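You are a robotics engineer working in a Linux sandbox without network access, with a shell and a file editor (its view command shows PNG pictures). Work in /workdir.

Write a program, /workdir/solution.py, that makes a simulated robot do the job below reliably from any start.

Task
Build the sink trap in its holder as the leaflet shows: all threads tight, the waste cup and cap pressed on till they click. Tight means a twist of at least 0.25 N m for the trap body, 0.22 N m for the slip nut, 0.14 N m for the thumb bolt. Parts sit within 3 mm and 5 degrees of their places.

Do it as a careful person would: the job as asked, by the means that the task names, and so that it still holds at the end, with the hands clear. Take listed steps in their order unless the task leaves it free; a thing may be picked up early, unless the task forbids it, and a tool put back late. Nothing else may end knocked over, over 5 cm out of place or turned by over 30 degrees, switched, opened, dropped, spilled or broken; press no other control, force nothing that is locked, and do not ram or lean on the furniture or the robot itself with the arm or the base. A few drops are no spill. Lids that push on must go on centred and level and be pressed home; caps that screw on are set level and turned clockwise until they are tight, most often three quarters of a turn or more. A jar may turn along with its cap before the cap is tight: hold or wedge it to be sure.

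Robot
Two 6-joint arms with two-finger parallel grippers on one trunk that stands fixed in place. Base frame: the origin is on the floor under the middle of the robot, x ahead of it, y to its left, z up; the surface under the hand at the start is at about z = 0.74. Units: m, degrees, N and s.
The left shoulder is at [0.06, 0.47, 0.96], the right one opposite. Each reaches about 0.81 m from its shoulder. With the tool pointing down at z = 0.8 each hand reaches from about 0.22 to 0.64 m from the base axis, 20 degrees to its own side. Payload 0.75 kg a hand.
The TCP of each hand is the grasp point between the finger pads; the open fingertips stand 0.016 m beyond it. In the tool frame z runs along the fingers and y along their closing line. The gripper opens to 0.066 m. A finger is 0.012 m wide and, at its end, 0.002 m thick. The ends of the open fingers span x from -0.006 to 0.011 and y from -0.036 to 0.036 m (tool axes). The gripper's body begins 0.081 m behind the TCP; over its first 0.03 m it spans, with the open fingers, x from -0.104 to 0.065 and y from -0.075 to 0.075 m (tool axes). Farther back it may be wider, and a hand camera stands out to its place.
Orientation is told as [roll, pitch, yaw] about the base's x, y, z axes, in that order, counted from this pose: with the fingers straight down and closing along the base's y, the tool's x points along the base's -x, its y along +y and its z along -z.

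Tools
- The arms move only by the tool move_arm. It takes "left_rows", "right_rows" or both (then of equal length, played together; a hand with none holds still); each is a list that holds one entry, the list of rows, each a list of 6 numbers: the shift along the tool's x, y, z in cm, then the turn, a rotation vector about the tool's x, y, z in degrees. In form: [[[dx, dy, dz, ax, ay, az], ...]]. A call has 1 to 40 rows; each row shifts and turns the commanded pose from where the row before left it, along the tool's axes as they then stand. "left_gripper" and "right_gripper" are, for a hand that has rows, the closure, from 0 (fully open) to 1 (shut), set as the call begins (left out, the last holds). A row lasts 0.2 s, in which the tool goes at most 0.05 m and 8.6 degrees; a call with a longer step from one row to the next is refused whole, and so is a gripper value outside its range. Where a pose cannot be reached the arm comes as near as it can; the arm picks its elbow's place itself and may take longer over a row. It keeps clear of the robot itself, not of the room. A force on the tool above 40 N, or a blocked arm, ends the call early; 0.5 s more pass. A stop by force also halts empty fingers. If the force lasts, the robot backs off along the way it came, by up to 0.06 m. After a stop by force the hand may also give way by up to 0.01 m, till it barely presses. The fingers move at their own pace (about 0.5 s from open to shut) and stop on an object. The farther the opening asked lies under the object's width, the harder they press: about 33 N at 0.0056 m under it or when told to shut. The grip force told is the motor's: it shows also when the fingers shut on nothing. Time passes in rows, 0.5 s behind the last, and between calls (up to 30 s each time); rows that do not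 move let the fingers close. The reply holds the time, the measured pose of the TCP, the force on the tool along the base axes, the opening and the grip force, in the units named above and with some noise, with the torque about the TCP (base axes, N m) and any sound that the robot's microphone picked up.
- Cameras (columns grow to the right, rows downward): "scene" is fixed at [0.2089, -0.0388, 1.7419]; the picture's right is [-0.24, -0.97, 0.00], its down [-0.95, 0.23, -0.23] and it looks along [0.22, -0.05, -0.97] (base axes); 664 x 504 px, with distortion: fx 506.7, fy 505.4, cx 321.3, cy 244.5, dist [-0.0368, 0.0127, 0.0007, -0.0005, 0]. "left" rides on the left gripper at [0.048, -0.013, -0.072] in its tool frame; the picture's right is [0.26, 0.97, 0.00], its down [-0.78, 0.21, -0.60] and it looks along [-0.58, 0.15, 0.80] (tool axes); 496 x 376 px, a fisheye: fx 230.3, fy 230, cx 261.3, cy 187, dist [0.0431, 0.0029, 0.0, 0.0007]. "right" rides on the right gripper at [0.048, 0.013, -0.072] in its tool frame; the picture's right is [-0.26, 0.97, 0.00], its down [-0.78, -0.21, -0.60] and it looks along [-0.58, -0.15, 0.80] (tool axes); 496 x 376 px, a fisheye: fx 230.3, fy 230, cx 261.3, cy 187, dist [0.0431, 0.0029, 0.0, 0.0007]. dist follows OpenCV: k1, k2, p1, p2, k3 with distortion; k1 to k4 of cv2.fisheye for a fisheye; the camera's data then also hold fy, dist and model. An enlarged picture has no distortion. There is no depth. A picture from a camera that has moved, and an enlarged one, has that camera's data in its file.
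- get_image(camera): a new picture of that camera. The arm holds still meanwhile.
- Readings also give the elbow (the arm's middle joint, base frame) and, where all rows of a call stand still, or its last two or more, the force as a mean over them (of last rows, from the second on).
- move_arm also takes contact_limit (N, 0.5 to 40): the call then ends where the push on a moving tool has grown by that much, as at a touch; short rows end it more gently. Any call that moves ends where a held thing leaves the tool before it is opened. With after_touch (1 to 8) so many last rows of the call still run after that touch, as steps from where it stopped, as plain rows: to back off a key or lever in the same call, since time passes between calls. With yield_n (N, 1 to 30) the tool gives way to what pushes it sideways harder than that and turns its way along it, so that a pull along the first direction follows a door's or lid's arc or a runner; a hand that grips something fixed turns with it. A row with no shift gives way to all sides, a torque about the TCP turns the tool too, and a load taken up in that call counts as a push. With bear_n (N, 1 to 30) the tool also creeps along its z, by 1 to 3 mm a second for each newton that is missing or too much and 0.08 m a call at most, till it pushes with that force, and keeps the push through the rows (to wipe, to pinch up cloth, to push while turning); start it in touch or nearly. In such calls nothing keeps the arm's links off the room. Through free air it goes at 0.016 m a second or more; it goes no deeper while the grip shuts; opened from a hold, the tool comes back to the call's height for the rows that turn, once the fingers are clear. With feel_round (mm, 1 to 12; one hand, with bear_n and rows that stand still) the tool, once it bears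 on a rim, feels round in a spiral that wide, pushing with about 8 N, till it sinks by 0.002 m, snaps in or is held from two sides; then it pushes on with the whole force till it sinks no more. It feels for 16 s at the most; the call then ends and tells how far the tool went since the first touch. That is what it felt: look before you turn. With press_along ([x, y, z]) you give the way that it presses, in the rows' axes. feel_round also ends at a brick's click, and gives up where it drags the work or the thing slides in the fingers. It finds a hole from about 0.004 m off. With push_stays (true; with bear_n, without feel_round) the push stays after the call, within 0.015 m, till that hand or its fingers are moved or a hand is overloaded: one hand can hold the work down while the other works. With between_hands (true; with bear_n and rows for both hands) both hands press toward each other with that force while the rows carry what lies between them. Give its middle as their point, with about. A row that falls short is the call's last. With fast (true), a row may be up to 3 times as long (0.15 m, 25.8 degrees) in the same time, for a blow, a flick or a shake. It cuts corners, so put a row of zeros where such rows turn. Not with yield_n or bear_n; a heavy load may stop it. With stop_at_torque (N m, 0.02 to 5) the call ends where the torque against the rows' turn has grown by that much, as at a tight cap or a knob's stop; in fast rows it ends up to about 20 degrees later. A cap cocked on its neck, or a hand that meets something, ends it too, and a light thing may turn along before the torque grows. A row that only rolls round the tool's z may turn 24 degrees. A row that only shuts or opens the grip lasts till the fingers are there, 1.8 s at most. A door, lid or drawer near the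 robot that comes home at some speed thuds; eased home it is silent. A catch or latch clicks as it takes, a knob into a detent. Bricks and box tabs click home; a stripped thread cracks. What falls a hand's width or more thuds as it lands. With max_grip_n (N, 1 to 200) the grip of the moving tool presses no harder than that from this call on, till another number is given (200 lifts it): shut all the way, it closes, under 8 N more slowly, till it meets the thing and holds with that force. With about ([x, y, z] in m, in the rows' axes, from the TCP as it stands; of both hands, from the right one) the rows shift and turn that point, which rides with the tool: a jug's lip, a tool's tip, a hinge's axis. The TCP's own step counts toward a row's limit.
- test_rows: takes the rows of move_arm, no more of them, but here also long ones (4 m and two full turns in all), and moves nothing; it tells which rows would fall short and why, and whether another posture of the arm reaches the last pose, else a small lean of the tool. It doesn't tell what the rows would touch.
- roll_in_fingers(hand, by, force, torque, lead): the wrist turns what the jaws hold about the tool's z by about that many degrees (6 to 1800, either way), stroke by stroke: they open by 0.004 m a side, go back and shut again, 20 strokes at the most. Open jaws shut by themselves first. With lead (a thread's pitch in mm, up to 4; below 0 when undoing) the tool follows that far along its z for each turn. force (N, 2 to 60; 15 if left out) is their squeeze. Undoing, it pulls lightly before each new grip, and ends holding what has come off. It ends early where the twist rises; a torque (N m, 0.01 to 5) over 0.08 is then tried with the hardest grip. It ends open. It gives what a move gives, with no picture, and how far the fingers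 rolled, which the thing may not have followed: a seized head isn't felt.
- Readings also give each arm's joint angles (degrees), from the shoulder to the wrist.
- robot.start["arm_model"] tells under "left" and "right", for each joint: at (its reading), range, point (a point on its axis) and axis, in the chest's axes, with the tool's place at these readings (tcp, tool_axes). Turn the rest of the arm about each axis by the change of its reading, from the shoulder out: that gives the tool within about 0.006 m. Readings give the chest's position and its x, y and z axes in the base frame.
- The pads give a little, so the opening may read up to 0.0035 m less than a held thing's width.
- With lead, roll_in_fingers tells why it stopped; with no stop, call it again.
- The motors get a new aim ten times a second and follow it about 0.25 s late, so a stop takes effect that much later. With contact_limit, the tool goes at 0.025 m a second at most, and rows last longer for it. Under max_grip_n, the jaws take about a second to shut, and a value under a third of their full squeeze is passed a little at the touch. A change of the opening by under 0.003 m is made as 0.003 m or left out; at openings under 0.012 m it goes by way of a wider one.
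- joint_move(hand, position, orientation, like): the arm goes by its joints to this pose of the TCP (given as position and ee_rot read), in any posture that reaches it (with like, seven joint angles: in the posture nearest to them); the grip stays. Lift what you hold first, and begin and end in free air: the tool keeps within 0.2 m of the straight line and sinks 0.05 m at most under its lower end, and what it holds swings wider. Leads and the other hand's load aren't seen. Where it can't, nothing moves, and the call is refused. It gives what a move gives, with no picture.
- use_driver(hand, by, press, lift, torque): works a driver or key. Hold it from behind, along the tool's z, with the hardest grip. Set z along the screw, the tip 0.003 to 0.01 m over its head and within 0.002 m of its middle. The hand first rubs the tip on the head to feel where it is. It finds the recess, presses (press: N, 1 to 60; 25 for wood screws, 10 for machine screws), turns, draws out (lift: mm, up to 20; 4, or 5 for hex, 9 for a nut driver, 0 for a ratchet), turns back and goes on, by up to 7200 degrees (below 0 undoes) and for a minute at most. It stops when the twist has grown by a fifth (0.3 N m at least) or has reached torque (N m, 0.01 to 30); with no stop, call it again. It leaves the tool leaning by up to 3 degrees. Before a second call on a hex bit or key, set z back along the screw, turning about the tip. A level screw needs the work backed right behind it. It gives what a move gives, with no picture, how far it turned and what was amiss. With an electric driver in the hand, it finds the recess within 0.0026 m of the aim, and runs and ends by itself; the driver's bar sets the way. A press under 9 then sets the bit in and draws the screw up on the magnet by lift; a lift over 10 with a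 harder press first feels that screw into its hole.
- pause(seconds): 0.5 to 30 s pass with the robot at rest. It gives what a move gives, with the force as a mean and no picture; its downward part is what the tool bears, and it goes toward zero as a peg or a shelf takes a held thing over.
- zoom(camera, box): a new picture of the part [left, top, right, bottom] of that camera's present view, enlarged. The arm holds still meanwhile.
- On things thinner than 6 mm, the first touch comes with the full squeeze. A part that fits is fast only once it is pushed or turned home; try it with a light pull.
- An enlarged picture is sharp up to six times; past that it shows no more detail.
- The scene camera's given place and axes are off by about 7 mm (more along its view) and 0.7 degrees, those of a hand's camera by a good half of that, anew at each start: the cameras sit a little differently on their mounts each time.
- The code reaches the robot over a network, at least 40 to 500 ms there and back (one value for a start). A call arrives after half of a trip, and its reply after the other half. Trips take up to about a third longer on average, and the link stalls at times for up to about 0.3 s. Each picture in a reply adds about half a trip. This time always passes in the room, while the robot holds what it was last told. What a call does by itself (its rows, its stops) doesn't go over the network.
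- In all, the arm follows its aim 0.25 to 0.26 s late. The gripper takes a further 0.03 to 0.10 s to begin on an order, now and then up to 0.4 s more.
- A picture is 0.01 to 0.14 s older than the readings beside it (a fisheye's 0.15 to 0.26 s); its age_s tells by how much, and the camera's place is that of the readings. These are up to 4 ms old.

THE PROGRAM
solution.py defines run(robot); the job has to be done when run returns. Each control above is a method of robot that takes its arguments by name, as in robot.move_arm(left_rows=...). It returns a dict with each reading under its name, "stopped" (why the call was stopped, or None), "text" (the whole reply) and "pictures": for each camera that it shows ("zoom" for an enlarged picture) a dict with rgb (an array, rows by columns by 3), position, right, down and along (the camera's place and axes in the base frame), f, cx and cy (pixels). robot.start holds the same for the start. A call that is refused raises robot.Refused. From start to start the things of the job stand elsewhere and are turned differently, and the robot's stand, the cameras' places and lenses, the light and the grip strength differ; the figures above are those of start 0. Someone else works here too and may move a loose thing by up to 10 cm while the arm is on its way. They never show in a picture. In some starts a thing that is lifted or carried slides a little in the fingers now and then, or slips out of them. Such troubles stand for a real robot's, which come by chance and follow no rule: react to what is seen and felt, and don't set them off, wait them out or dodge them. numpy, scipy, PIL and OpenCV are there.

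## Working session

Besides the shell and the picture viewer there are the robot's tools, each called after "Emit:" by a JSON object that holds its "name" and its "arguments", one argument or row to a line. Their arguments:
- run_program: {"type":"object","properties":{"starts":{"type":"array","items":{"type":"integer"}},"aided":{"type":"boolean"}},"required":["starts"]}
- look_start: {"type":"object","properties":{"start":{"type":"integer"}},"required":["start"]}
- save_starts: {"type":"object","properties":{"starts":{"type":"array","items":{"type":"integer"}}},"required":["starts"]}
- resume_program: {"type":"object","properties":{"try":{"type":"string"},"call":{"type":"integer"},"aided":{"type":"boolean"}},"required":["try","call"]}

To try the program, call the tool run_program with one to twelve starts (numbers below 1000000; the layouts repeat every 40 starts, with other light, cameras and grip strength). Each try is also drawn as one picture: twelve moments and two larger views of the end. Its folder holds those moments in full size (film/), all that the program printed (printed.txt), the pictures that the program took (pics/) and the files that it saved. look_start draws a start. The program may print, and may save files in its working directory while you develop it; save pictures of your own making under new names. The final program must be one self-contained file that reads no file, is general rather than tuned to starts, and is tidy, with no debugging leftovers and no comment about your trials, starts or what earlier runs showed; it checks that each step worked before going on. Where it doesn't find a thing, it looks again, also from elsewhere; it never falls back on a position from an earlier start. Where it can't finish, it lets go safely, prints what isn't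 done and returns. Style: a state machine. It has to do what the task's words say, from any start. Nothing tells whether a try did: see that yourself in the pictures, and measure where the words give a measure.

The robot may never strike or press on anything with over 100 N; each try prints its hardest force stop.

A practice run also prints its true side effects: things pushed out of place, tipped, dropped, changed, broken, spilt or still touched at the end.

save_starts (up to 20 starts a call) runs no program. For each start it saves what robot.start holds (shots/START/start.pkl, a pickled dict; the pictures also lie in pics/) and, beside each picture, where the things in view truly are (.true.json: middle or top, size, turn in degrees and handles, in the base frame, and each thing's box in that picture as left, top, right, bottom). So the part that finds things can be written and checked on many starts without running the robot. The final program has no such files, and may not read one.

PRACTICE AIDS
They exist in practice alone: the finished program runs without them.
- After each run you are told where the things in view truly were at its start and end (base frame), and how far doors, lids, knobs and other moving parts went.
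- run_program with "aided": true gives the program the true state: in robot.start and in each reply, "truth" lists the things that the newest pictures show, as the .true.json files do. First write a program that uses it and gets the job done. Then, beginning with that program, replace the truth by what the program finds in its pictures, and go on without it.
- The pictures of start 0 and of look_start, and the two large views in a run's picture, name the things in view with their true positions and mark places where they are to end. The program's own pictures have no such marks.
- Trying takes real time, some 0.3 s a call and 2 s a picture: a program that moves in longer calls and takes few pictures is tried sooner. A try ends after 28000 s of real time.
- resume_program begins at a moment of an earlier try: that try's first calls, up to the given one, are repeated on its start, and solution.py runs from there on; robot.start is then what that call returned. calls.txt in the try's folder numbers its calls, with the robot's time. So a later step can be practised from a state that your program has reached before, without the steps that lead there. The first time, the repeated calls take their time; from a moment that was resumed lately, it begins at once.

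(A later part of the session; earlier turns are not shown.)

```bash
cd /workdir && sed -n 145,243p src/b_shapes.py; cat src/d_arm.py
```

```text
                              for x, y in RING_STANDS for dx, dy in ((31, 3), (3, 31))])
BOLT_POST = Shape(tubes=[(0, 8, 0, 14)])
BOLT_POST_PLACE = shift(-129 * MM, -50 * MM)
HOLDER = Shape(
    lines=[square(65, 6, 9.8, 50), square(30.5, 10, 28.1, 20), square(30.5, 10, 9.8, 20),
           square(24.5, 3, 28.1, 16), square(22.7, 1, 9.8, 16)],
    boxes=[(-64.5, 64.5, -64.5, 64.5, 0, 9.8), (22.7, 30.5, -28, 28, 9.8, 26), (-30.5, -22.7, -28, 28, 9.8, 26),
           (-28, 28, 22.7, 30.5, 9.8, 26), (-28, 28, -30.5, -22.7, 9.8, 26)])
ROBOT_STAND = Shape(boxes=[(-300, 200, -700, 700, 600, 830), (-50, 170, 380, 560, 830, 1010),
                           (-50, 170, -560, -380, 830, 1010)])
LEAFLET = Shape(lines=[frame_line(0, 297, -210, 210, 0.5, 0, 80)], boxes=[(0, 297, -210, 210, -12, -1)])
LEAFLET_PLACE = shift(145 * MM, 0, -7 * MM) @ ry(-63 * DEG)

SEDIMENT_CUP = Shape(
    lines=rims((21, 56), (22.65, 56), (28, 22.2, 0.5), (28, 44, 0.5)) + [square(21.3, 4, 0, 12)],
    flanks=[(24, 45.5, 53.5), (28.35, 23, 42.5)],
    tubes=[(21, 27.5, 22.2, 44), (21, 24, 44, 55), (21, 22.65, 55, 56), (0, 21, 0, 22.2)],
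    boxes=[(-21.3, 21.3, -19.3, 19.3, 0, 22.2), (-19.3, 19.3, -21.3, 21.3, 0, 22.2)])
SEALING_RING = Shape(lines=rims((24.5, 0), (24.5, 3.8), (28.5, 0), (28.5, 3.8)), tubes=[(24.5, 28.5, 0, 3.8)])
OUTLET = Shape(lines=rims((15.3, 57.8), (13, 57.8)), flanks=[(15.3, 30.5, 55.5)], tubes=[(13, 15.3, 26, 57.8)])
TRAP_BODY = Shape(
    lines=rims((28.5, 0), (25.3, 0), (28.5, 52.1), (26.4, 55.1), (19, 68), (16.4, 68)),
    flanks=[(28.5, 1.5, 51), (20, 57.5, 65.5)],
    tubes=[(25.3, 28.5, 0, 52.1), (16.4, 26.4, 52, 55.1), (16.4, 20, 55, 67), (16.4, 19, 67, 68)],
    kids=[(shift(z=36 * MM) @ ry(np.pi / 2), OUTLET)])
DIP_TUBE = Shape(
    lines=rims((12.9, 0), (14.6, 0), (15.85, 1.5), (15.85, 93.5), (14.6, 95), (12.9, 95)),
    flanks=[(15.85, 2.5, 92.5)],
    tubes=[(12.9, 15.85, 1.5, 93.5), (12.9, 14.6, 0, 95)])
RED_WASHER = Shape(lines=rims((17.2, 0), (17.2, 7), (20, 0), (20, 7)), tubes=[(17.2, 20, 0, 7)])
SLIP_NUT = Shape(
    lines=rims((24.1, 0, 0.5), (24.1, 20, 0.5), (16.1, 20, 0.25), (20.5, 0)),
    flanks=[(24.45, 1.5, 18.5)],
    tubes=[(20.5, 23.6, 0, 20), (16.35, 21, 17, 20)])
WASTE_CUP = Shape(
    lines=rims((19.8, 0), (28.5, 15.2), (28.5, 38), (22.6, 41), (20.5, 41)),
    flanks=[(19.8, 1.5, 12.5), (28.5, 15.5, 36.5)],
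    tubes=[(16, 19.8, 0, 15.2), (20.5, 28.5, 15.2, 38), (20.5, 22.6, 38, 41), (0, 22, 15, 18)])
STRAINER = Shape(
    lines=rims((30, 17), (18.3, 17), (30, 15), (19, 0)),
    flanks=[(19, 1.5, 13.5)],
    tubes=[(18.3, 30, 15, 17), (18.3, 19, 0, 15), (0, 19, 0, 2)])
THUMB_BOLT = Shape(
    lines=[rim(*size, count=32) for size in ((9.6, 12), (8.6, 42), (2, 0))],
    flanks=[(9.6, 12.5, 39.5), (2.75, 2.5, 9.5)],
    tubes=[(0, 9.6, 12, 41), (0, 8.6, 41, 42), (0, 2.75, 1.5, 12)])
WASTE_CAP = Shape(
    lines=rims((21, 0), (21, 11.2)),
    flanks=[(21, 1.5, 8.5)],
    tubes=[(0, 21, 0, 11.2), (0, 15, 11.2, 12.5), (0, 6, 12.5, 13.8)])

FINGER_FACES = convex_faces([
    (-1, 0, 16), (8, 0, 16), (-1, 3, 16), (8, 3, 16), (-24.5, 6.5, -48), (31.5, 6.5, -48), (-7, 13.4, -12),
    (14.3, 13.4, -12), (-14, 27, -40), (21, 27, -40), (-20, 7, -81), (27, 7, -81), (-18, 26, -81), (25, 26, -81)])


def gripper_shape(width):
    finger = FINGER_FACES + np.outer(FINGER_FACES[:, 1] * width / 2 / MM + 1, (0, 0, 0, 1))
    return Shape(hulls=[finger, finger * (1, -1, 1, 1)], boxes=[(-22, 24, -75, 75, -115, -81)])


# Balls (x, y, z, radius) that stand in for the hand when paths are checked.
FINGER_BALLS = np.array([
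    (-1, 0.5, 16, 0), (8, 0.5, 16, 0), (-1, 3, 16, 0), (8, 3, 16, 0), (-1, 4.5, 5, 3.5), (8, 4.5, 5, 3.5),
    (-3.5, 7.5, -7, 5.5), (11, 7.5, -7, 5.5), (-7, 12, -23, 8.5), (14, 12, -23, 8.5),
    (-11, 18, -43, 13), (18, 18, -43, 13), (-8, 19, -66, 15), (15, 19, -66, 15)]) * MM
PALM_BALLS = np.array(
    [(x, y, -97, 26) for x in (-8, 10) for y in (-58, -20, 20, 58)]
    + [(x, y, z, 26) for x in (-88, -52) for y in (-10, 10) for z in (-96, -124)]
    + [(50, y, z, 22) for y in (-16, 16) for z in (-78, -102)]
    + [(0, 0, z, 46) for z in (-140, -175, -210)]) * MM
LINK_RADIUS = 50 * MM


def hand_balls(width):
    finger = FINGER_BALLS + (0, width / 2, 0, 0)
    return np.vstack([finger, finger * (1, -1, 1, 1), PALM_BALLS])


def link_balls(side, joints):
    """Centres of the balls along the forearm and the upper arm."""
    frames = link_frames(side, joints)
    along = np.linspace(0.15, 1, 6)[:, None]
    return np.concatenate([apply(frames[2], (1 - along) * (FOREARM, 0, 0)),
                           apply(frames[1], along[4:] * (ELBOW_OFFSET, 0, UPPER_ARM))], -2)


class Balls:
    """A shape made of balls, for distances alone."""

    def __init__(self, centres, radii):
        self.centres, self.radii = centres, radii
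        self.bounds = (centres - radii[:, None]).min(0), (centres + radii[:, None]).max(0)

    def distance(self, points):
        squares = (points ** 2).sum(1)[:, None] - 2 * points @ self.centres.T + (self.centres ** 2).sum(1)
        return (np.sqrt(abs(squares)) - self.radii).min(1)


# -------------------------------------------------------------------------------------------- arms

FULL_OPENING = 0.066
JOINT_STIFFNESS = np.array([145, 190, 270, 30, 130, 15])  # N m per radian of lag behind the aim
# Each joint lags behind its aim by: a bias, a share of its gravity torque, and friction the way it moves.
LAG_GUESS = DEG * np.array([(0, 0, 0.14), (-0.4, -0.125, 1.02), (-0.15, 0, 0.38),
                            (-0.05, -0.3, 0.17), (-0.1, -0.1, 0.14), (0, 0, 0.12)])
LAG_DOUBT = DEG * np.array([(0.15, 0, 0.02), (0.3, 0.03, 0.05), (0.2, 0.03, 0.04),
                            (0.2, 0.3, 0.03), (0.2, 0.2, 0.03), (0.2, 0, 0.03)])
LAG_NOISE = DEG * np.array([0.08, 0.13, 0.2, 0.25, 0.15, 0.3])
# The hand is off from its readings by: joint offsets, a twist of the whole scene, and a local rest.
SCENE_PIVOT = np.array([0.5, -0.05, BOARD_TOP])
OFFSET_DOUBT = np.r_[DEG * np.array([1, 1.5, 2, 3, 2.5, 2.5]), DEG * np.array([0.1, 0.1, 0.6]),
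                     MM * np.array([10, 10, 2]), [0.4 * DEG] * 3, [1.5 * MM] * 3]
HAND_BOX = (70, 0, 450, 260)
FINGER_BOX = (130, 80, 390, 300)


class Link:
    """The calls to the robot, with its newest readings and the sounds that it reported."""

    def __init__(self, robot):
        self.robot, self.readings, self.sounds = robot, robot.start, []

    def call(self, control, **arguments):
        try:
            reply = getattr(self.robot, control)(**arguments)
        except self.robot.Refused as refusal:
            raise Setback(f"{control} was refused: {refusal}") from None
        if "left_position" in reply:
            self.readings = reply
        self.sounds += [line for line in reply["text"].splitlines() if line.startswith("heard")]
        return reply

    def zoom(self, camera, box):
        return View.of(self.call("zoom", camera=camera, box=[float(edge) for edge in box])["pictures"]["zoom"])


class Arm:
    """One soft arm. It learns how far its joints lag, and from pictures where its hand truly is."""

    def __init__(self, link, side):
        self.link, self.side = link, side
        self.aim = self.joints
        self.lag_model = LAG_GUESS.copy()
        self.lag_spread = np.array([np.diag(doubt ** 2) for doubt in LAG_DOUBT])
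        self.offsets = np.zeros(18)
        self.offset_spread = np.diag(OFFSET_DOUBT ** 2)
        self.last_seen_at = self.joints
        self.mount = inverse(self.told_pose) @ View.of(link.robot.start["pictures"][side]).pose
        self.calibrated = self.has_bearings = False
        self.load = None  # the Thing in the hand, with its pose in the tool frame

    # What the readings say

    def reading(self, name):
        return self.link.readings[f"{self.side}_{name}"]

    @property
    def width(self):
        return self.reading("width")

    @property
    def told_pose(self):
        roll, pitch, yaw = np.radians(self.reading("ee_rot"))
        return shift(*self.reading("position")) @ rz(yaw) @ ry(pitch) @ rx(roll) @ POINTING_DOWN

    @property
    def joints(self):
        """The joint readings, with the digits that rounding took restored from the told pose."""
        coarse = np.radians(np.delete(self.reading("joint angles"), 2)) * JOINT_SIGNS[self.side]
        rest = np.nan_to_num(wrap(backward(self.side, self.told_pose) - coarse))
        return coarse + np.clip(rest, -0.06 * DEG, 0.06 * DEG)

    @property
    def twist_felt(self):
        """The torque on the hand about the upright through its pad."""
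        arm = self.told_pose[:3, :3] @ PAD
        return (self.reading("ft_torque") - np.cross(arm, self.reading("ft_force")))[2]

    # Where the hand truly is

    def corrections(self):
        """The joint offsets, the turn and the shift that the true tool has beyond them."""
        joints, scene, local = self.offsets.reshape(3, 6)
        return joints, twisted(np.eye(4), scene, SCENE_PIVOT), twisted(np.eye(4), local * (1, 1, 1, 0, 0, 0)), local[3:]

    def tool_at(self, readings):
        """The tool's true poses at these joint readings."""
        joints, scene, turn, move = self.corrections()
        poses = forward(self.side, readings + joints)
        poses[..., :3, :3] = turn[:3, :3] @ poses[..., :3, :3]
        poses[..., :3, 3] += move
        return scene @ poses

    @property
    def tool(self):
        return self.tool_at(self.joints)

    @property
    def pad(self):
        return apply(self.tool, PAD)

    def solve(self, tools):
        """The joint readings at which the tool truly has these poses."""
        joints, scene, turn, move = self.corrections()
        poses = inverse(scene) @ tools
        poses[..., :3, :3] = turn[:3, :3].T @ poses[..., :3, :3]
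        poses[..., :3, 3] -= move
        return backward(self.side, poses) - joints

    def camera_doubt(self):
        """How the camera's pose hangs on the offsets, whose spread grows with the way since the last look."""
        way = abs(self.joints - self.last_seen_at)
        self.last_seen_at = self.joints
        drift = np.r_[(0.006 * way) ** 2, np.zeros(6), OFFSET_DOUBT[12:] ** 2 * min(1.0, 0.05 + way.sum() / 2)]
        self.offset_spread += np.diag(drift)
        eye = (self.tool @ self.mount)[:3, 3]
        slopes = np.c_[jacobian(self.side, self.joints + self.offsets[:6], eye),
                       lever(eye - SCENE_PIVOT), lever(eye - self.tool[:3, 3])]
        return slopes, slopes @ self.offset_spread @ slopes.T

    def correct(self, camera, spread, slopes, doubt):
        """Kalman update with the camera pose that a picture gave and the spread that it left."""
        gain = self.offset_spread @ slopes.T @ inverse(doubt)
        self.offsets += gain @ twist_between(self.tool @ self.mount, camera)
        self.offset_spread -= gain @ (doubt - spread) @ gain.T
        self.offsets[12:] += twist_between(self.tool, camera @ inverse(self.mount))

    def lose_bearings(self):
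        self.offset_spread += np.diag(OFFSET_DOUBT ** 2) / 4
        self.has_bearings = False

    def calibrate(self):
        """Finds out how the camera sits on the hand, by the open fingers in its picture."""
        mount = finger_mount(self.link.zoom(self.side, FINGER_BOX), self.mount, self.width)
        if mount is not None:
            self.mount, self.calibrated = mount, True

    def picture(self):
        view = self.link.zoom(self.side, HAND_BOX)
        view.pose = self.tool @ self.mount
        return view

    def gripper(self):
        return Thing("gripper", gripper_shape(self.width), self.tool)

    def carried(self):
        return Thing(self.load.name, self.load.shape, self.tool @ self.load.pose)

    def balls(self, joints, width, loaded=False):
        """Centres and radii of the balls that stand in for the arm at these joint readings."""
        riding = hand_balls(width)
        if loaded and self.load:
            skin = apply(self.load.pose, self.load.shape.skin[::5])
            riding = np.vstack([riding, np.c_[skin, np.zeros(len(skin))]])
        links = link_balls(self.side, joints)
        centres = np.concatenate([apply(self.tool_at(joints), riding[:, :3]), links], -2)
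        return centres, np.r_[riding[:, 3], np.full(links.shape[-2], LINK_RADIUS)]

    def body(self, joints=None):
        return Thing("arm", Balls(*self.balls(self.joints if joints is None else joints, self.width)), np.eye(4))

    # Motion

    def lag_terms(self, joints, ways):
        return np.stack(np.broadcast_arrays(1.0, gravity_torques(self.side, joints), ways), -1)

    def aim_for(self, joints, ways=0.0):
        """What to command so that the joints come to these angles, moving the given ways."""
        return joints + (self.lag_terms(joints, ways) * self.lag_model).sum(-1)

    def learn_lag(self, terms, lag, usable):
        for j in np.flatnonzero(usable):
            spread = self.lag_spread[j]
            variance = terms[j] @ spread @ terms[j] + LAG_NOISE[j] ** 2
            gain, limit = spread @ terms[j] / variance, 2 * np.sqrt(variance)
            self.lag_model[j] += gain * np.clip(lag[j] - terms[j] @ self.lag_model[j], -limit, limit)
            spread -= np.outer(gain, terms[j] @ spread)

    def jump(self, joints):
        """Goes by the robot's own joint move, after which its commanded pose is known again."""
        aim = self.aim_for(joints)
        pose = forward(self.side, aim)
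        turn = pose @ POINTING_DOWN
        angles = np.arctan2(turn[2, 1], turn[2, 2]), -np.arcsin(turn[2, 0]), np.arctan2(turn[1, 0], turn[0, 0])
        self.aim = self.aim_for(self.joints)
        reply = self.link.call(
            "joint_move", hand=self.side, position=pose[:3, 3].tolist(), orientation=np.degrees(angles).tolist(),
            like=np.insert(np.degrees(aim * JOINT_SIGNS[self.side]), 2, 0).tolist())
        if reply["stopped"]:
            self.aim = self.aim_for(self.joints)
            raise Setback(f"the {self.side} arm was stopped: {reply['stopped']}")
        self.aim = aim

    def rows_through(self, aims):
        poses = forward(self.side, np.vstack([self.aim, aims]))
        steps = inverse(poses[:-1]) @ poses[1:]
        return np.array([twist_between(np.eye(4), step) for step in steps])[:, (3, 4, 5, 0, 1, 2)] * np.repeat(
            (100, 1 / DEG), 3)

    def send(self, aims, opening=None, force=None):
        """Commands joint aims, one row each unless a step is too long. Opening and force set the grip."""
        rows = self.rows_through(aims)
        counts = np.ceil(np.maximum(norm(rows[:, :3]) / 4.6, norm(rows[:, 3:]) / 8.25) + 1e-6).astype(int)
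        knots = np.vstack([self.aim, aims])
        aims = np.vstack([np.linspace(a, b, count + 1)[1:] for a, b, count in zip(knots, knots[1:], counts)])
        options = {} if opening is None else {f"{self.side}_gripper": float(np.clip(1 - opening / FULL_OPENING, 0, 1))}
        if force is not None:
            options["max_grip_n"] = force
        for first in range(0, len(aims), 40):
            batch = aims[first:first + 40]
            options[f"{self.side}_rows"] = [self.rows_through(batch).round(5).tolist()]
            reply = self.link.call("move_arm", **options)
            self.aim = batch[-1]
            if reply["stopped"] or "out of reach" in reply["text"]:
                self.jump(self.joints)
                raise Setback(f"the {self.side} arm was stopped: {reply['stopped'] or 'out of reach'}")

    def follow(self, path, free=True, wrench=None, **grip):
        """Runs along a joint path. A free move teaches the lag; a wrench is kept up all the way."""
        start = self.joints
        steps = np.diff(path, axis=0, prepend=start[None])
        if not (np.isfinite(path).all() and path[:, 4].min() > 9 * DEG and abs(steps).max() < 45 * DEG
                and abs(path[:, (3, 5)]).max() < 173 * DEG):
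            raise Setback(f"the {self.side} arm cannot follow its path")
        ways, end = np.clip(steps / (0.05 * DEG), -1, 1), path[-1]
        aims = self.aim_for(path, ways)
        if wrench is None:
            self.send([*aims, aims[-1], aims[-1], self.aim_for(end)], **grip)
        else:
            aims += [self.give_for(joints, wrench) for joints in path]
            self.send([*aims, aims[-1]], **grip)
        self.lag_spread[:, 0, 0] += (0.01 * DEG) ** 2 + (0.003 * (end - start)) ** 2
        if free and wrench is None:
            one_way = np.cumprod(steps[::-1] * ways[-1] > 0, 0)
            moved = (((self.joints - start) * ways[-1] > 0.03 * DEG) | (abs(end - self.joints) > 0.1 * DEG)
                     | (abs((steps[::-1] * one_way).sum(0)) > DEG))
            self.learn_lag(self.lag_terms(end, ways[-1]), aims[-1] - self.joints, moved & (abs(ways[-1]) == 1))

    def give_for(self, joints, wrench):
        """How much farther to aim so that the pad exerts this torque and force."""
        return jacobian(self.side, joints, apply(forward(self.side, joints), PAD)).T @ wrench / JOINT_STIFFNESS

    def travel(self, stops, **grip):
        """Goes in straight joint lines through the stops, easing in and out."""
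        stops = np.vstack([self.joints, stops])
        marks = np.r_[0, np.cumsum(abs(np.diff(stops, axis=0)).max(1) + 1e-6)]
        count = int(marks[-1] / (5 * DEG)) + 3
        along = marks[-1] * (1 - np.cos(np.pi * np.arange(1, count + 1) / count)) / 2
        along = np.union1d(along, marks[1:-1])
        self.follow(np.array([np.interp(along, marks, angles) for angles in stops.T]).T, **grip)

    def glide(self, goal, step=8 * MM, **options):
        """Moves the tool in a straight line."""
        start = self.tool
        twist = twist_between(start, goal)
        count = int(max(norm(twist[3:]) / step, norm(twist[:3]) / (4 * DEG))) + 1
        self.follow(self.solve(np.array([twisted(start, twist * (k + 1) / count) for k in range(count)])), **options)

    def miss(self, goal):
        """How far the pad or the load's foot is off; height counts half, and a turn counts at a finger's length."""
        point = self.load.pose[:3, 3] if self.load else PAD
        offset = apply(self.tool, point) - apply(goal, point)
        return max(norm(offset * (1, 1, 0.5)), norm(twist_between(self.tool, goal)[:3]) * 0.06)

    def settle(self, goal, tolerance, tries=5, **options):
        """Repeats a move until the sticking joints have come close enough."""
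        for _ in range(tries):
            if self.miss(goal) < tolerance:
                break
            self.glide(goal, **options)

    def squeeze(self, opening, force=200, rows=4):
        self.send([self.aim] * rows, opening=opening, force=force)

    def push_down(self, force, rows=3):
        """Presses straight down with about this force and keeps pressing."""
        aim = self.aim_for(self.joints) + self.give_for(self.joints, np.r_[0, 0, 0, -force * UP])
        self.send([*np.linspace(self.aim, aim, 4)[1:], *[aim] * rows])

    def let_go(self, opening):
        """Takes the push off and opens the fingers."""
        self.send([self.aim_for(self.joints)] * 3, opening=opening, force=200)
```

```bash
cd /workdir && cat src/e_parts.py src/f_seeing.py
```

```text
# ------------------------------------------------------------------------------------------- parts

FROM_THE_TOP = (8, 20, 28, 36, 44, 52, 60, 68)  # angles between the fingers and the part's axis
FROM_THE_SIDE = (80, 90, 100)
FROM_THE_FOOT = (112, 124, 136, 148)


@dataclass(frozen=True)
class Grip:
    """The pad's height on the part's axis, the width that the fingers read there, and how they may come."""
    height: float
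    width: float
    pitches: tuple = FROM_THE_TOP
    aside: float = 0.0

    @property
    def opening(self):
        return min((self.width + (14 if self.aside else 18)) * MM, FULL_OPENING)

    def holds(self, width):
        return abs(width - self.width * MM) < min(3.5, 0.7 * self.width) * MM

    def tool(self, heading, pitch, flip=0.0):
        """The tool's pose in the part's frame."""
        return rz(heading) @ shift(0, self.aside * MM, self.height * MM) @ hand_pose(0.0, pitch, flip)


@dataclass(eq=False)
class Part:
    """One step of the leaflet. Heights are those of the part's foot above the board."""
    name: str
    shape: Shape
    colour: str
    joining: str  # set down, dropped over a neck, pressed or screwed
    mouth: float  # where it first meets the trap on its way down
    entry: float  # how far down it goes without force
    seat: float  # where it ends
    grips: tuple
    sides: int = 0  # in how many turns about its axis it is alike; 0 if round
    reversible: bool = False  # whether it looks the same upside down
    lying: tuple = ()  # the rolls at which it can lie on its side
    stands: bool = True
    most_tilt: float = 7.0  # that it may seem to have in the trap
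    turns: float = 0.0
    tight: float = 0.0  # N m
    steadied: bool = False  # whether the other hand must keep the part below from turning along
    poke: Grip = None  # how the fingers push it home, or a ring to the middle, without holding it

    @property
    def height(self):
        return self.shape.bounds[1][2]

    def middle(self, pose):
        return pose @ shift(z=self.height / 2)

    def sits_right(self, pose, level):
        """For its pose on the trap's axis. A thin ring may hang on its way, since the next part takes it down."""
        x, y, z = apply(pose, self.height * UP) - self.height * UP
        highest = max(level + (4 if self.turns else 2.5) * MM, (self.mouth - 2) * MM if self.height < 10 * MM else 0)
        return np.hypot(x, y) < 3 * MM and tilt_of(pose) < self.most_tilt * DEG and z < highest

    def rivals(self, pose):
        """Nearby poses that a fit may have missed: spun if the part is not round, leaning if it is flat."""
        if self.sides:
            steps = np.arange(7, 180 / self.sides, 7) * DEG
            return pose @ rz(np.c_[steps, -steps].ravel())
        ways = circle(6 if self.height < 18 * MM else 0)
        return self.middle(pose) @ rz(ways) @ ry(4 * DEG) @ rz(-ways) @ shift(z=-self.height / 2)

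    def alike(self, pose):
        """The poses that are as good as this one."""
        return pose @ rz(circle(self.sides or 24))


WALL_GRIPS = (Grip(6, 2.4, aside=26.5), Grip(6, 2.4, aside=-26.5))
STEPS = (
    Part("sediment cup", SEDIMENT_CUP, "pale", "set", 28, 10, 10,
         (Grip(52.2, 47), Grip(30, 55, FROM_THE_SIDE + FROM_THE_FOOT)), sides=4),
    Part("lower sealing ring", SEALING_RING, "black", "drop", 66, 67, 54, WALL_GRIPS,
         reversible=True, poke=Grip(8, 56)),
    Part("trap body", TRAP_BODY, "pale", "screw", 66, 66, 58,
         (Grip(64.2, 38.5), Grip(5, 55.5, FROM_THE_SIDE + FROM_THE_FOOT)), sides=1,
         lying=(77, -77), turns=3.01, tight=0.25),
    Part("dip tube", DIP_TUBE, "pale", "set", 126, 91, 91,
         (Grip(82, 31), Grip(47.5, 31, FROM_THE_SIDE)), reversible=True, lying=(0,)),
    Part("red washer", RED_WASHER, "red", "set", 186, 126, 126, (Grip(7.5, 39),), reversible=True),
    Part("slip nut", SLIP_NUT, "pale", "screw", 186, 125, 117,
         (Grip(12.7, 47.6), Grip(7.3, 47.6, FROM_THE_FOOT)), turns=3.05, tight=0.22),
    Part("waste cup", WASTE_CUP, "pale", "press", 186, 175, 171.5,
         (Grip(30.7, 55.3), Grip(26, 55.3, FROM_THE_SIDE + FROM_THE_FOOT)), poke=Grip(44, 46.5)),
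    Part("upper sealing ring", SEALING_RING, "black", "drop", 212.5, 213.5, 209.4, WALL_GRIPS,
         reversible=True, most_tilt=1.8, poke=Grip(-1, 56)),
    Part("waste strainer", STRAINER, "pale", "set", 212.5, 199, 199, (Grip(17.7, 58),), most_tilt=1.8),
    Part("thumb bolt", THUMB_BOLT, "gold", "screw", 203, 194, 189.2,
         (Grip(36.7, 18.5), Grip(26, 18.5, FROM_THE_SIDE + FROM_THE_FOOT)),
         lying=(0,), stands=False, turns=4.75, tight=0.14, steadied=True),
    Part("waste cap", WASTE_CAP, "pale", "press", 231, 224, 222, (Grip(9.2, 41),), poke=Grip(19.5, 8)),
)
PARTS = {part.name: part for part in STEPS}


class World:
    """Where the board, the holder, the parts that are in the trap and the loose ones are believed to be."""

    def __init__(self):
        self.board = Thing("board", BOARD, np.eye(4))
        self.holder = Thing("holder", HOLDER, np.eye(4))
        self.leaflet = Thing("leaflet", LEAFLET, np.eye(4))
        self.trap = []
        self.levels = {}  # the height above the board of each part in the trap
        self.loose, self.last_loose = {}, {}
        self.scene_mending = None  # the motion from the scene camera's told pose to its true one
        self.steadied = False  # whether a hand holds the trap

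    def fittings(self):
        return Thing("fittings", BOARD_FITTINGS, self.board.pose)

    def obstacles(self, but=()):
        things = [Thing("stand", ROBOT_STAND, np.eye(4)), Thing("post", BOLT_POST, self.board.pose @ BOLT_POST_PLACE),
                  self.leaflet, self.holder, *self.trap, *self.loose.values()]
        return [thing for thing in things if thing.name not in [other.name for other in but]]

    def top_near(self, point):
        """The height of the highest thing under a hand that is at this point."""
        skins = [apply(thing.pose, thing.shape.skin) for thing in (*self.trap, *self.loose.values())]
        return max(skin[norm((skin - point)[:, :2]) < 50 * MM, 2].max(initial=BOARD_TOP + 10 * MM)
                   for skin in skins + [point[None] - UP])

    def ground_level(self, points, inset=0.0, fittings=True):
        """The height of what lies under each point: the table, the board, the holder or the board's fittings."""
        level = np.full(len(points), TABLE_TOP)
        for thing in [self.board, self.holder] + [self.fittings()] * fittings:
            x, y, _ = apply(inverse(thing.pose), points).T
            for (x0, x1), (y0, y1), (_, top) in thing.shape.boxes:
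                over = (x > x0 + inset) & (x < x1 - inset) & (y > y0 + inset) & (y < y1 - inset)
                level[over] = np.maximum(level[over], BOARD_TOP + top)
        return level

    def rested(self, part, pose, level_within=4):
        """The pose made level if it nearly is, and lowered or raised till the part touches the ground."""
        middle = part.middle(pose)[:3, 3]
        if middle[2] > BOARD_TOP + 58 * MM:
            return pose
        lean = tilt_of(pose) - np.round(tilt_of(pose) / (np.pi / 2)) * np.pi / 2
        if abs(lean) < level_within * DEG:
            pose = twisted(pose, np.r_[unit(np.cross(pose[:3, 2], UP)) * lean, 0, 0, 0], middle)
        skin = apply(pose, part.shape.skin)
        return raised(pose, (self.ground_level(skin, 0.5 * MM, fittings=part.joining == "drop") - skin[:, 2]).max())

    def axis(self, but=None):
        """The trap's axis at the board's level, as its highest rigid part gives it, turned like the holder."""
        rigid = [thing for thing in self.trap if PARTS[thing.name].height > 10 * MM and thing is not but]
        if not rigid:
            return self.holder.pose
        top = max(rigid, key=lambda thing: self.levels[thing.name] + PARTS[thing.name].height)
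        return top.pose @ shift(z=-self.levels[top.name]) @ rz(yaw_of(self.holder.pose) - yaw_of(top.pose))

    def note_loose(self, part, pose):
        self.loose[part.name] = self.last_loose[part.name] = Thing(part.name, part.shape, pose)

    def foot_first(self, part, pose):
        """Of two ends that look alike, the foot is the one nearer to where the part last stood, or to the board."""
        before, ends = self.last_loose.get(part.name, self.board).pose, np.outer((0, part.height), UP)
        poses = [pose] + [pose @ shift(z=part.height) @ rx(np.pi)] * part.reversible
        return min(poses, key=lambda one: norm(apply(one, ends) - apply(before, ends)).sum())

    def sort_rings(self):
        """Of two loose rings, the left one is to go in first."""
        rings = [thing for thing in self.loose.values() if thing.shape is SEALING_RING]
        if len(rings) == 2:
            right, left = sorted((ring.pose for ring in rings), key=lambda pose: pose[1, 3])
            self.loose["lower sealing ring"].pose, self.loose["upper sealing ring"].pose = left, right

    def put_in_trap(self, part, level, yaw):
        self.take_from_trap(part)
        axis = self.axis()
        self.trap.append(Thing(part.name, part.shape, axis @ shift(z=level) @ rz(yaw - yaw_of(axis))))
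        self.levels[part.name] = level

    def take_from_trap(self, part):
        self.trap = [thing for thing in self.trap if thing.name != part.name]

    def in_trap(self, part):
        return next((thing for thing in self.trap if thing.name == part.name), None)

    def straighten(self):
        """Stands the trap upright on its foot, as it does when left alone."""
        if self.trap and not self.steadied:
            foot = np.clip(apply(inverse(self.holder.pose), self.trap[0].pose[:3, 3]), -1.5 * MM, 1.5 * MM)
            x, y, _ = apply(self.holder.pose, foot)
            for thing in self.trap:
                thing.pose = shift(x, y, BOARD_TOP + self.levels[thing.name]) @ rz(yaw_of(thing.pose))


# ------------------------------------------------------------------------------------------ seeing

WORK_AREA = np.array([(-0.26, -0.40), (0.22, 0.42)])  # corners about the holder's place on the board
SCENE_CAMERA_DOUBT = (0.45, (4.5, 4.5, 7))


def stitched_view(link, corners, resolution=0.6 * MM):
    """Enlarged pictures from the scene camera, joined into one view that covers the corners."""
    plain = View.of(link.robot.start["pictures"]["scene"])
    along = corners.mean(0) - plain.eye
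    zoom = np.clip(norm(along) / resolution / plain.focal, 1, 5.5)
    right = unit(np.cross(along, np.cross(corners[1] - corners[0], along)))
    pose = shift(*plain.eye)
    pose[:3, :3] = np.c_[right, np.cross(unit(along), right), unit(along)]
    span = View(plain.rgb, zoom * plain.focal, (0, 0), pose).pixels(corners)
    width, height = np.minimum(np.ptp(span, axis=0), 2200).astype(int)
    view = View(np.zeros((height, width, 3), np.uint8), zoom * plain.focal, -span.min(0), pose)
    wanted = cv2.convexHull(plain.pixels(corners).astype(np.float32))
    first, last = np.maximum(wanted.min((0, 1)), 0), np.minimum(wanted.max((0, 1)), plain.size)
    size = plain.size / zoom
    counts = np.ceil((last - first) / (0.92 * size)).astype(int)
    deepest = np.zeros((height, width), np.uint8)
    for index in np.ndindex(*counts):
        corner = np.clip(first + (last - first) * (np.array(index) + 0.5) / counts - size / 2, 0, plain.size - size)
        box = corner + size * np.array([(0, 0), (1, 0), (1, 1), (0, 1)])
        if cv2.intersectConvexConvex(wanted, box.astype(np.float32))[0] > 0.02 * size.prod():
            tile = link.zoom("scene", [*box[0], *box[2]])
            warp = partial(cv2.warpPerspective, M=view.projection @ inverse(tile.projection), dsize=(width, height))
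            rows, columns = (np.minimum(np.arange(n), np.arange(n)[::-1]) for n in tile.rgb.shape[:2])
            depth = warp(np.minimum(np.minimum.outer(rows, columns), 255).astype(np.uint8))
            view.rgb[depth > deepest] = warp(tile.rgb, flags=cv2.INTER_CUBIC)[depth > deepest]
            deepest = np.maximum(deepest, depth)
    return view


def blue_board(view):
    """The board's rough pose, from the largest blue patch."""
    count, labels, stats, _ = cv2.connectedComponentsWithStats(view.masks["blue"].astype(np.uint8))
    if count < 2:
        raise Setback("the blue board is not in sight")
    patch = view.on_level(np.argwhere(labels == 1 + stats[1:, cv2.CC_STAT_AREA].argmax())[:, ::-1], BOARD_TOP)
    corners = cv2.boxPoints(cv2.minAreaRect(patch[:, :2].astype(np.float32))).astype(float)
    x, y = min(corners[1] - corners[0], corners[2] - corners[1], key=norm)
    return shift(*corners.mean(0), BOARD_TOP) @ rz(np.arctan(y / x)) @ shift(x=-np.mean(BOARD_OUTLINE[:2]) * MM)


def best_fit(fits, enough, rating=Fit.quality):
    """The best of the fits; they are made one by one until one is good enough."""
    best = None
    for fit in fits:
        if best is None or rating(fit) > rating(best):
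            best = fit
        if rating(best) > enough:
            break
    return best


def fit_alone(view, things, blockers, freedoms, starts=((0, 0),), scale=1.0):
    """Fits things in a view whose camera is known: where they are, then by coarse searches from the starts."""
    def fits():
        yield Fit(view, things, blockers, freedoms).refine()
        for start in starts:
            fit = Fit(view, things, blockers, freedoms)
            fit.state[0, 3:5] = start
            fit.hunt(0, rounds=6, spacing=9, scale=scale)
            yield fit.refine()
    return best_fit(fits(), SURE_FIT)


def grid(xs, ys):
    """All pairs, those nearest to the origin first."""
    pairs = np.stack(np.meshgrid(xs, ys), -1).reshape(-1, 2)
    return pairs[np.argsort(norm(pairs), kind="stable")]


def locate_board(view, world):
    """Fits the board in a scene view. The first such fit also mends the camera's pose, for this view and later ones."""
    first = world.scene_mending is None
    mending = np.eye(4) if first else world.scene_mending
    view.pose = mending @ view.pose
    freedoms = [Freedom.within([world.board], view.pose, *(SCENE_CAMERA_DOUBT if first else (0.01, 0.1))),
                Freedom.within([world.board], world.board.pose, (0, 0, 2), (10, 10, 0))]

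    def fits():
        for _ in range(4):
            fit = Fit(view, [world.board], [], freedoms)
            for k, scale in ((1, 1.0), (0, 1.2), (1, 0.2), (0, 0.4)):
                fit.hunt(k, rounds=5, spacing=20, scale=scale)
            yield fit.refine().refine()

    fit = best_fit(fits(), 1)
    if fit.quality() < FAIR_FIT:
        raise Setback("the board's outline is not clear")
    seen, found = fit.placed(world.board), fit.placed(world.board, slice(1, None))
    world.board.pose, world.scene_mending = found, found @ inverse(seen) @ mending
    view.pose = found @ inverse(seen) @ view.pose


def locate_holder(view, world):
    """Fits the holder, and moves what stands in it along."""
    world.straighten()
    holder = world.holder
    fit = fit_alone(view, [holder], world.trap, [Freedom.within([holder], holder.pose, (0, 0, 2), (4, 4, 0))])
    if fit.quality() < GOOD_FIT:
        anywhere = Freedom.within([holder, *world.trap], holder.pose, (0, 0, 25), (40, 40, 0))
        fit = best_fit([fit, fit_alone(view, [holder], world.trap, [anywhere], grid(*[range(-3, 4)] * 2), 0.6)], 1)
    if fit.quality() < FAIR_FIT:
        raise Setback("the holder is not in sight")
    motion = fit.motion(holder)
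    for thing in (holder, *world.trap):
        thing.pose = motion @ thing.pose


def locate_leaflet(view, world):
    """Fits the leaflet that leans behind the board; unseen, it is taken to be right at the board's edge."""
    world.leaflet.pose = world.board.pose @ LEAFLET_PLACE
    behind = Freedom.within([world.leaflet], shift(*world.leaflet.pose[:3, 3]), (0.3, 1, 8), (25, 25, 1))
    fit = fit_alone(view, [world.leaflet], [], [behind], grid([0], range(-5, 6)), 0.7)
    world.leaflet.pose = fit.placed(world.leaflet) if fit.quality() > FAIR_FIT else shift(-0.03) @ world.leaflet.pose


def rest_turns(part, any_way):
    """The orientations in which a part is usually found, or all in which it can rest."""
    count = 32 if part.height > 60 * MM else 16
    yaws = rz(circle(count))
    turns = list(yaws[:count // part.sides:2] if part.sides else yaws[:1]) if part.stands or any_way else []
    if part.height < 25 * MM and (part.joining != "drop" or any_way):
        turns += list(rz(circle(6)) @ ry(17 * DEG))
    if any_way and not part.reversible:
        turns += [turn @ rx(np.pi) for turn in turns]
    for roll in part.lying or ((0,) if any_way and part.height > 15 * MM else ()):
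        for lean in (90, 106, 78) if any_way or part.height > 60 * MM else (90,):
            distinct = count // 2 if part.reversible else count
            turns += list(yaws[:distinct] @ ry(lean * DEG) @ rz(roll * DEG))
    return grounded(part, turns)


def grounded(part, turns):
    """Poses of the part, turned in these ways, with its middle over the origin and its lowest point at 0."""
    centred = np.array(turns) @ shift(z=-part.height / 2)
    return raised(centred, -apply(centred, part.shape.skin)[..., 2].min(1))


def free_spots(view, world, part, area, blockers):
    """Points on the ground in an area where the view shows edges and the part's colour, and nothing known."""
    pixel = norm(apply(world.board.pose, np.r_[area.mean(0), 0]) - view.eye) / view.focal
    window = int(norm(np.subtract(*part.shape.bounds)) / pixel)
    busy, tinted = (cv2.blur(image.astype(np.float32), (window, window))
                    for image in (view.edge_map[0], view.masks[part.colour]))
    spots = np.mgrid[area[0, 0]:area[1, 0]:4 * pixel, area[0, 1]:area[1, 1]:4 * pixel].reshape(2, -1).T
    spots = apply(world.board.pose, np.c_[spots, np.zeros(len(spots))])
    spots[:, 2] = world.ground_level(spots, fittings=False)
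    middles = spots + UP * min(part.height / 2, 25 * MM)
    seen = view.pixels(middles)
    places = view.index(seen)
    likely = np.flatnonzero(view.shows(seen, window / 4) & (busy.take(places, mode="clip") > 1.2 / window)
                            & (tinted.take(places, mode="clip") > 0.04))
    likely = likely[~hidden(middles[likely], view.eye, blockers)]
    likely = likely[(clearance(spots[likely] + 8 * MM * UP, 0, solids(world)) > 0)
                    & (norm(spots[likely] - world.holder.pose[:3, 3]) > 40 * MM)]
    return spots[likely], places[likely], pixel


def scan(view, world, part, area, blockers, any_way):
    """Slides the part's outline over an area of the table; gives the likeliest poses, the best first."""
    spots, places, pixel = free_spots(view, world, part, area, blockers)
    size = max(0.115 * pixel * view.focal, 30 * MM)
    cells = np.floor((spots[:, :2] - spots[:, :2].min(0, initial=1)) / size) @ (1, 1000)
    turns, found = rest_turns(part, any_way), []
    for cell in np.unique(cells):
        members, moves = spots[cells == cell], places[cells == cell]
        middle = np.argmin(norm(members - members.mean(0)))
        for turn in turns:
            pose = shift(*members[middle]) @ turn
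            points, tangents, _ = outline(view, [Thing(part.name, part.shape, pose)], [], 8 * MM / pixel)
            edges, core = (view.index(view.pixels(p))[:, None] + (moves - moves[middle])
                           for p in (points, apply(pose, part.shape.core[::2])))
            score = view.closeness(edges, view.normals(points, tangents), 7) - 0.4 * len(points)
            score[view.masks[part.colour].take(core, mode="clip").mean(0) < 0.35] = 0
            for _ in range(2):
                best = score.argmax()
                if score[best] > 0:
                    found.append((score[best], shift(*members[best]) @ turn))
                score[(abs(members - members[best]) < 25 * MM).all(1)] = 0
    return [pose for _, pose in sorted(found, key=lambda entry: -entry[0])]


def fit_loose(view, world, part, pose, blockers):
    """Fits a loose part from a rough pose; gives evidence, quality and pose.

    A level rest is believed sooner than a leaning one, above all where there is no step to lean on.
    """
    thing, found = Thing(part.name, part.shape, pose), [(0.0, 0.0, pose)]
    for lean, starts, belief in ((8, [(0, 0)], 0.0), (6, [], 0.93), (0.7, [], 1.0)):
        thing.pose = world.rested(part, thing.pose, level_within=4 if lean > 1 else 35)
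        fit = fit_alone(view, [thing], blockers, part_freedoms(thing, lean, 2.5), starts)
        thing.pose = fit.placed(thing)
        if fit.quality() < POOR_FIT:
            break
        if lean > 1 and np.ptp(world.ground_level(apply(thing.pose, part.shape.skin))) < MM:
            belief *= 0.8
        if shows_colour(view, part, thing.pose, blockers):
            found.append((belief * fit.evidence(), fit.quality(), thing.pose))
    return max(found, key=itemgetter(0))


def shows_colour(view, part, pose, blockers):
    """Whether most of the part is in sight, and has its colour there."""
    core = apply(pose, part.shape.core)
    seen = core[view.shows(view.pixels(core)) & ~hidden(core, view.eye, blockers)]
    return len(seen) > 0.4 * len(core) and view.masks[part.colour].take(view.index(view.pixels(seen))).mean() > 0.45


def part_freedoms(thing, lean, slide, rise=None):
    """A part may lean, turn, slide and rise a little (degrees and millimetres), and spin about its own axis."""
    middle = PARTS[thing.name].middle(thing.pose)
    return [Freedom.within([thing], shift(*middle[:3, 3]), (lean, lean, 7), (slide, slide, rise or 0.6 + lean / 10)),
            Freedom.within([thing], middle, (0, 0, 6), 0)]


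def solids(world):
    """The known parts, as far as they keep another one from being there or from being seen."""
    return [Thing(thing.name, thing.shape.filled, thing.pose) for thing in (*world.loose.values(), *world.trap)]


def is_new(view, world, part, pose):
    """Whether a part in this pose would be neither within nor behind the known ones."""
    core = apply(pose, part.shape.core)
    return np.mean(clearance(core, 0, solids(world)) < 0) < 0.2 and hidden(core, view.eye, solids(world)).mean() < 0.55


def find_part(view, world, part, area, blockers, any_way):
    """The quality and the pose of the best fit of a part in an area, apart from all that is known."""
    blockers = [world.leaflet, world.holder, *blockers, *solids(world)]
    tried, best = [], (0.0, 0.0, None)
    for pose in scan(view, world, part, area, blockers, any_way):
        middle = part.middle(pose)[:3, 3]
        if sum(norm(middle - other) < 20 * MM for other in tried) < 2 + 2 * any_way:
            tried.append(middle)
            found = fit_loose(view, world, part, pose, blockers)
            if found[0] > best[0] and is_new(view, world, part, found[2]):
                best = found
        if len(tried) == 8 + 6 * any_way or (len(tried) > 3 and best[1] > SURE_FIT):
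            break
    return best[1:]


def find_parts(view, world, parts, area, blockers=()):
    """Notes the parts that a view shows as loose. The clearest fits have the first choice of a place.

    The cap has the last choice, since its plain outline also fits the necks of other parts.
    """
    first = [part for part in parts if part.shape is not WASTE_CAP and len(parts) > 1]
    rounds = ((first, False, SURE_FIT), (first, False, 0.7), (parts, False, 0.7), (parts, True, 0.6))
    for wanted, any_way, bar in rounds:
        missing = [part for part in wanted if part.name not in world.loose]
        found = [(*find_part(view, world, part, area, blockers, any_way), part) for part in missing]
        for quality, pose, part in sorted(found, key=itemgetter(0), reverse=True):
            if quality > bar and is_new(view, world, part, pose):
                world.note_loose(part, world.foot_first(part, pose))


def clearance(points, radii, things, enough=40 * MM):
    """For each ball (or point) the gap to the nearest of the things; wider gaps count as `enough`."""
    flat, radii = points.reshape(-1, 3), np.broadcast_to(radii, points.shape[:-1]).ravel()
    gaps = np.full(len(flat), enough)
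    for thing in things:
        local, (low, high) = apply(inverse(thing.pose), flat), thing.shape.bounds
        x, y, z = np.maximum(low - local, local - high).T
        near = np.flatnonzero(np.maximum(np.maximum(x, y), z) - radii < gaps)
        gaps[near] = np.minimum(gaps[near], thing.shape.distance(local[near]) - radii[near])
    return gaps.reshape(points.shape[:-1])
```

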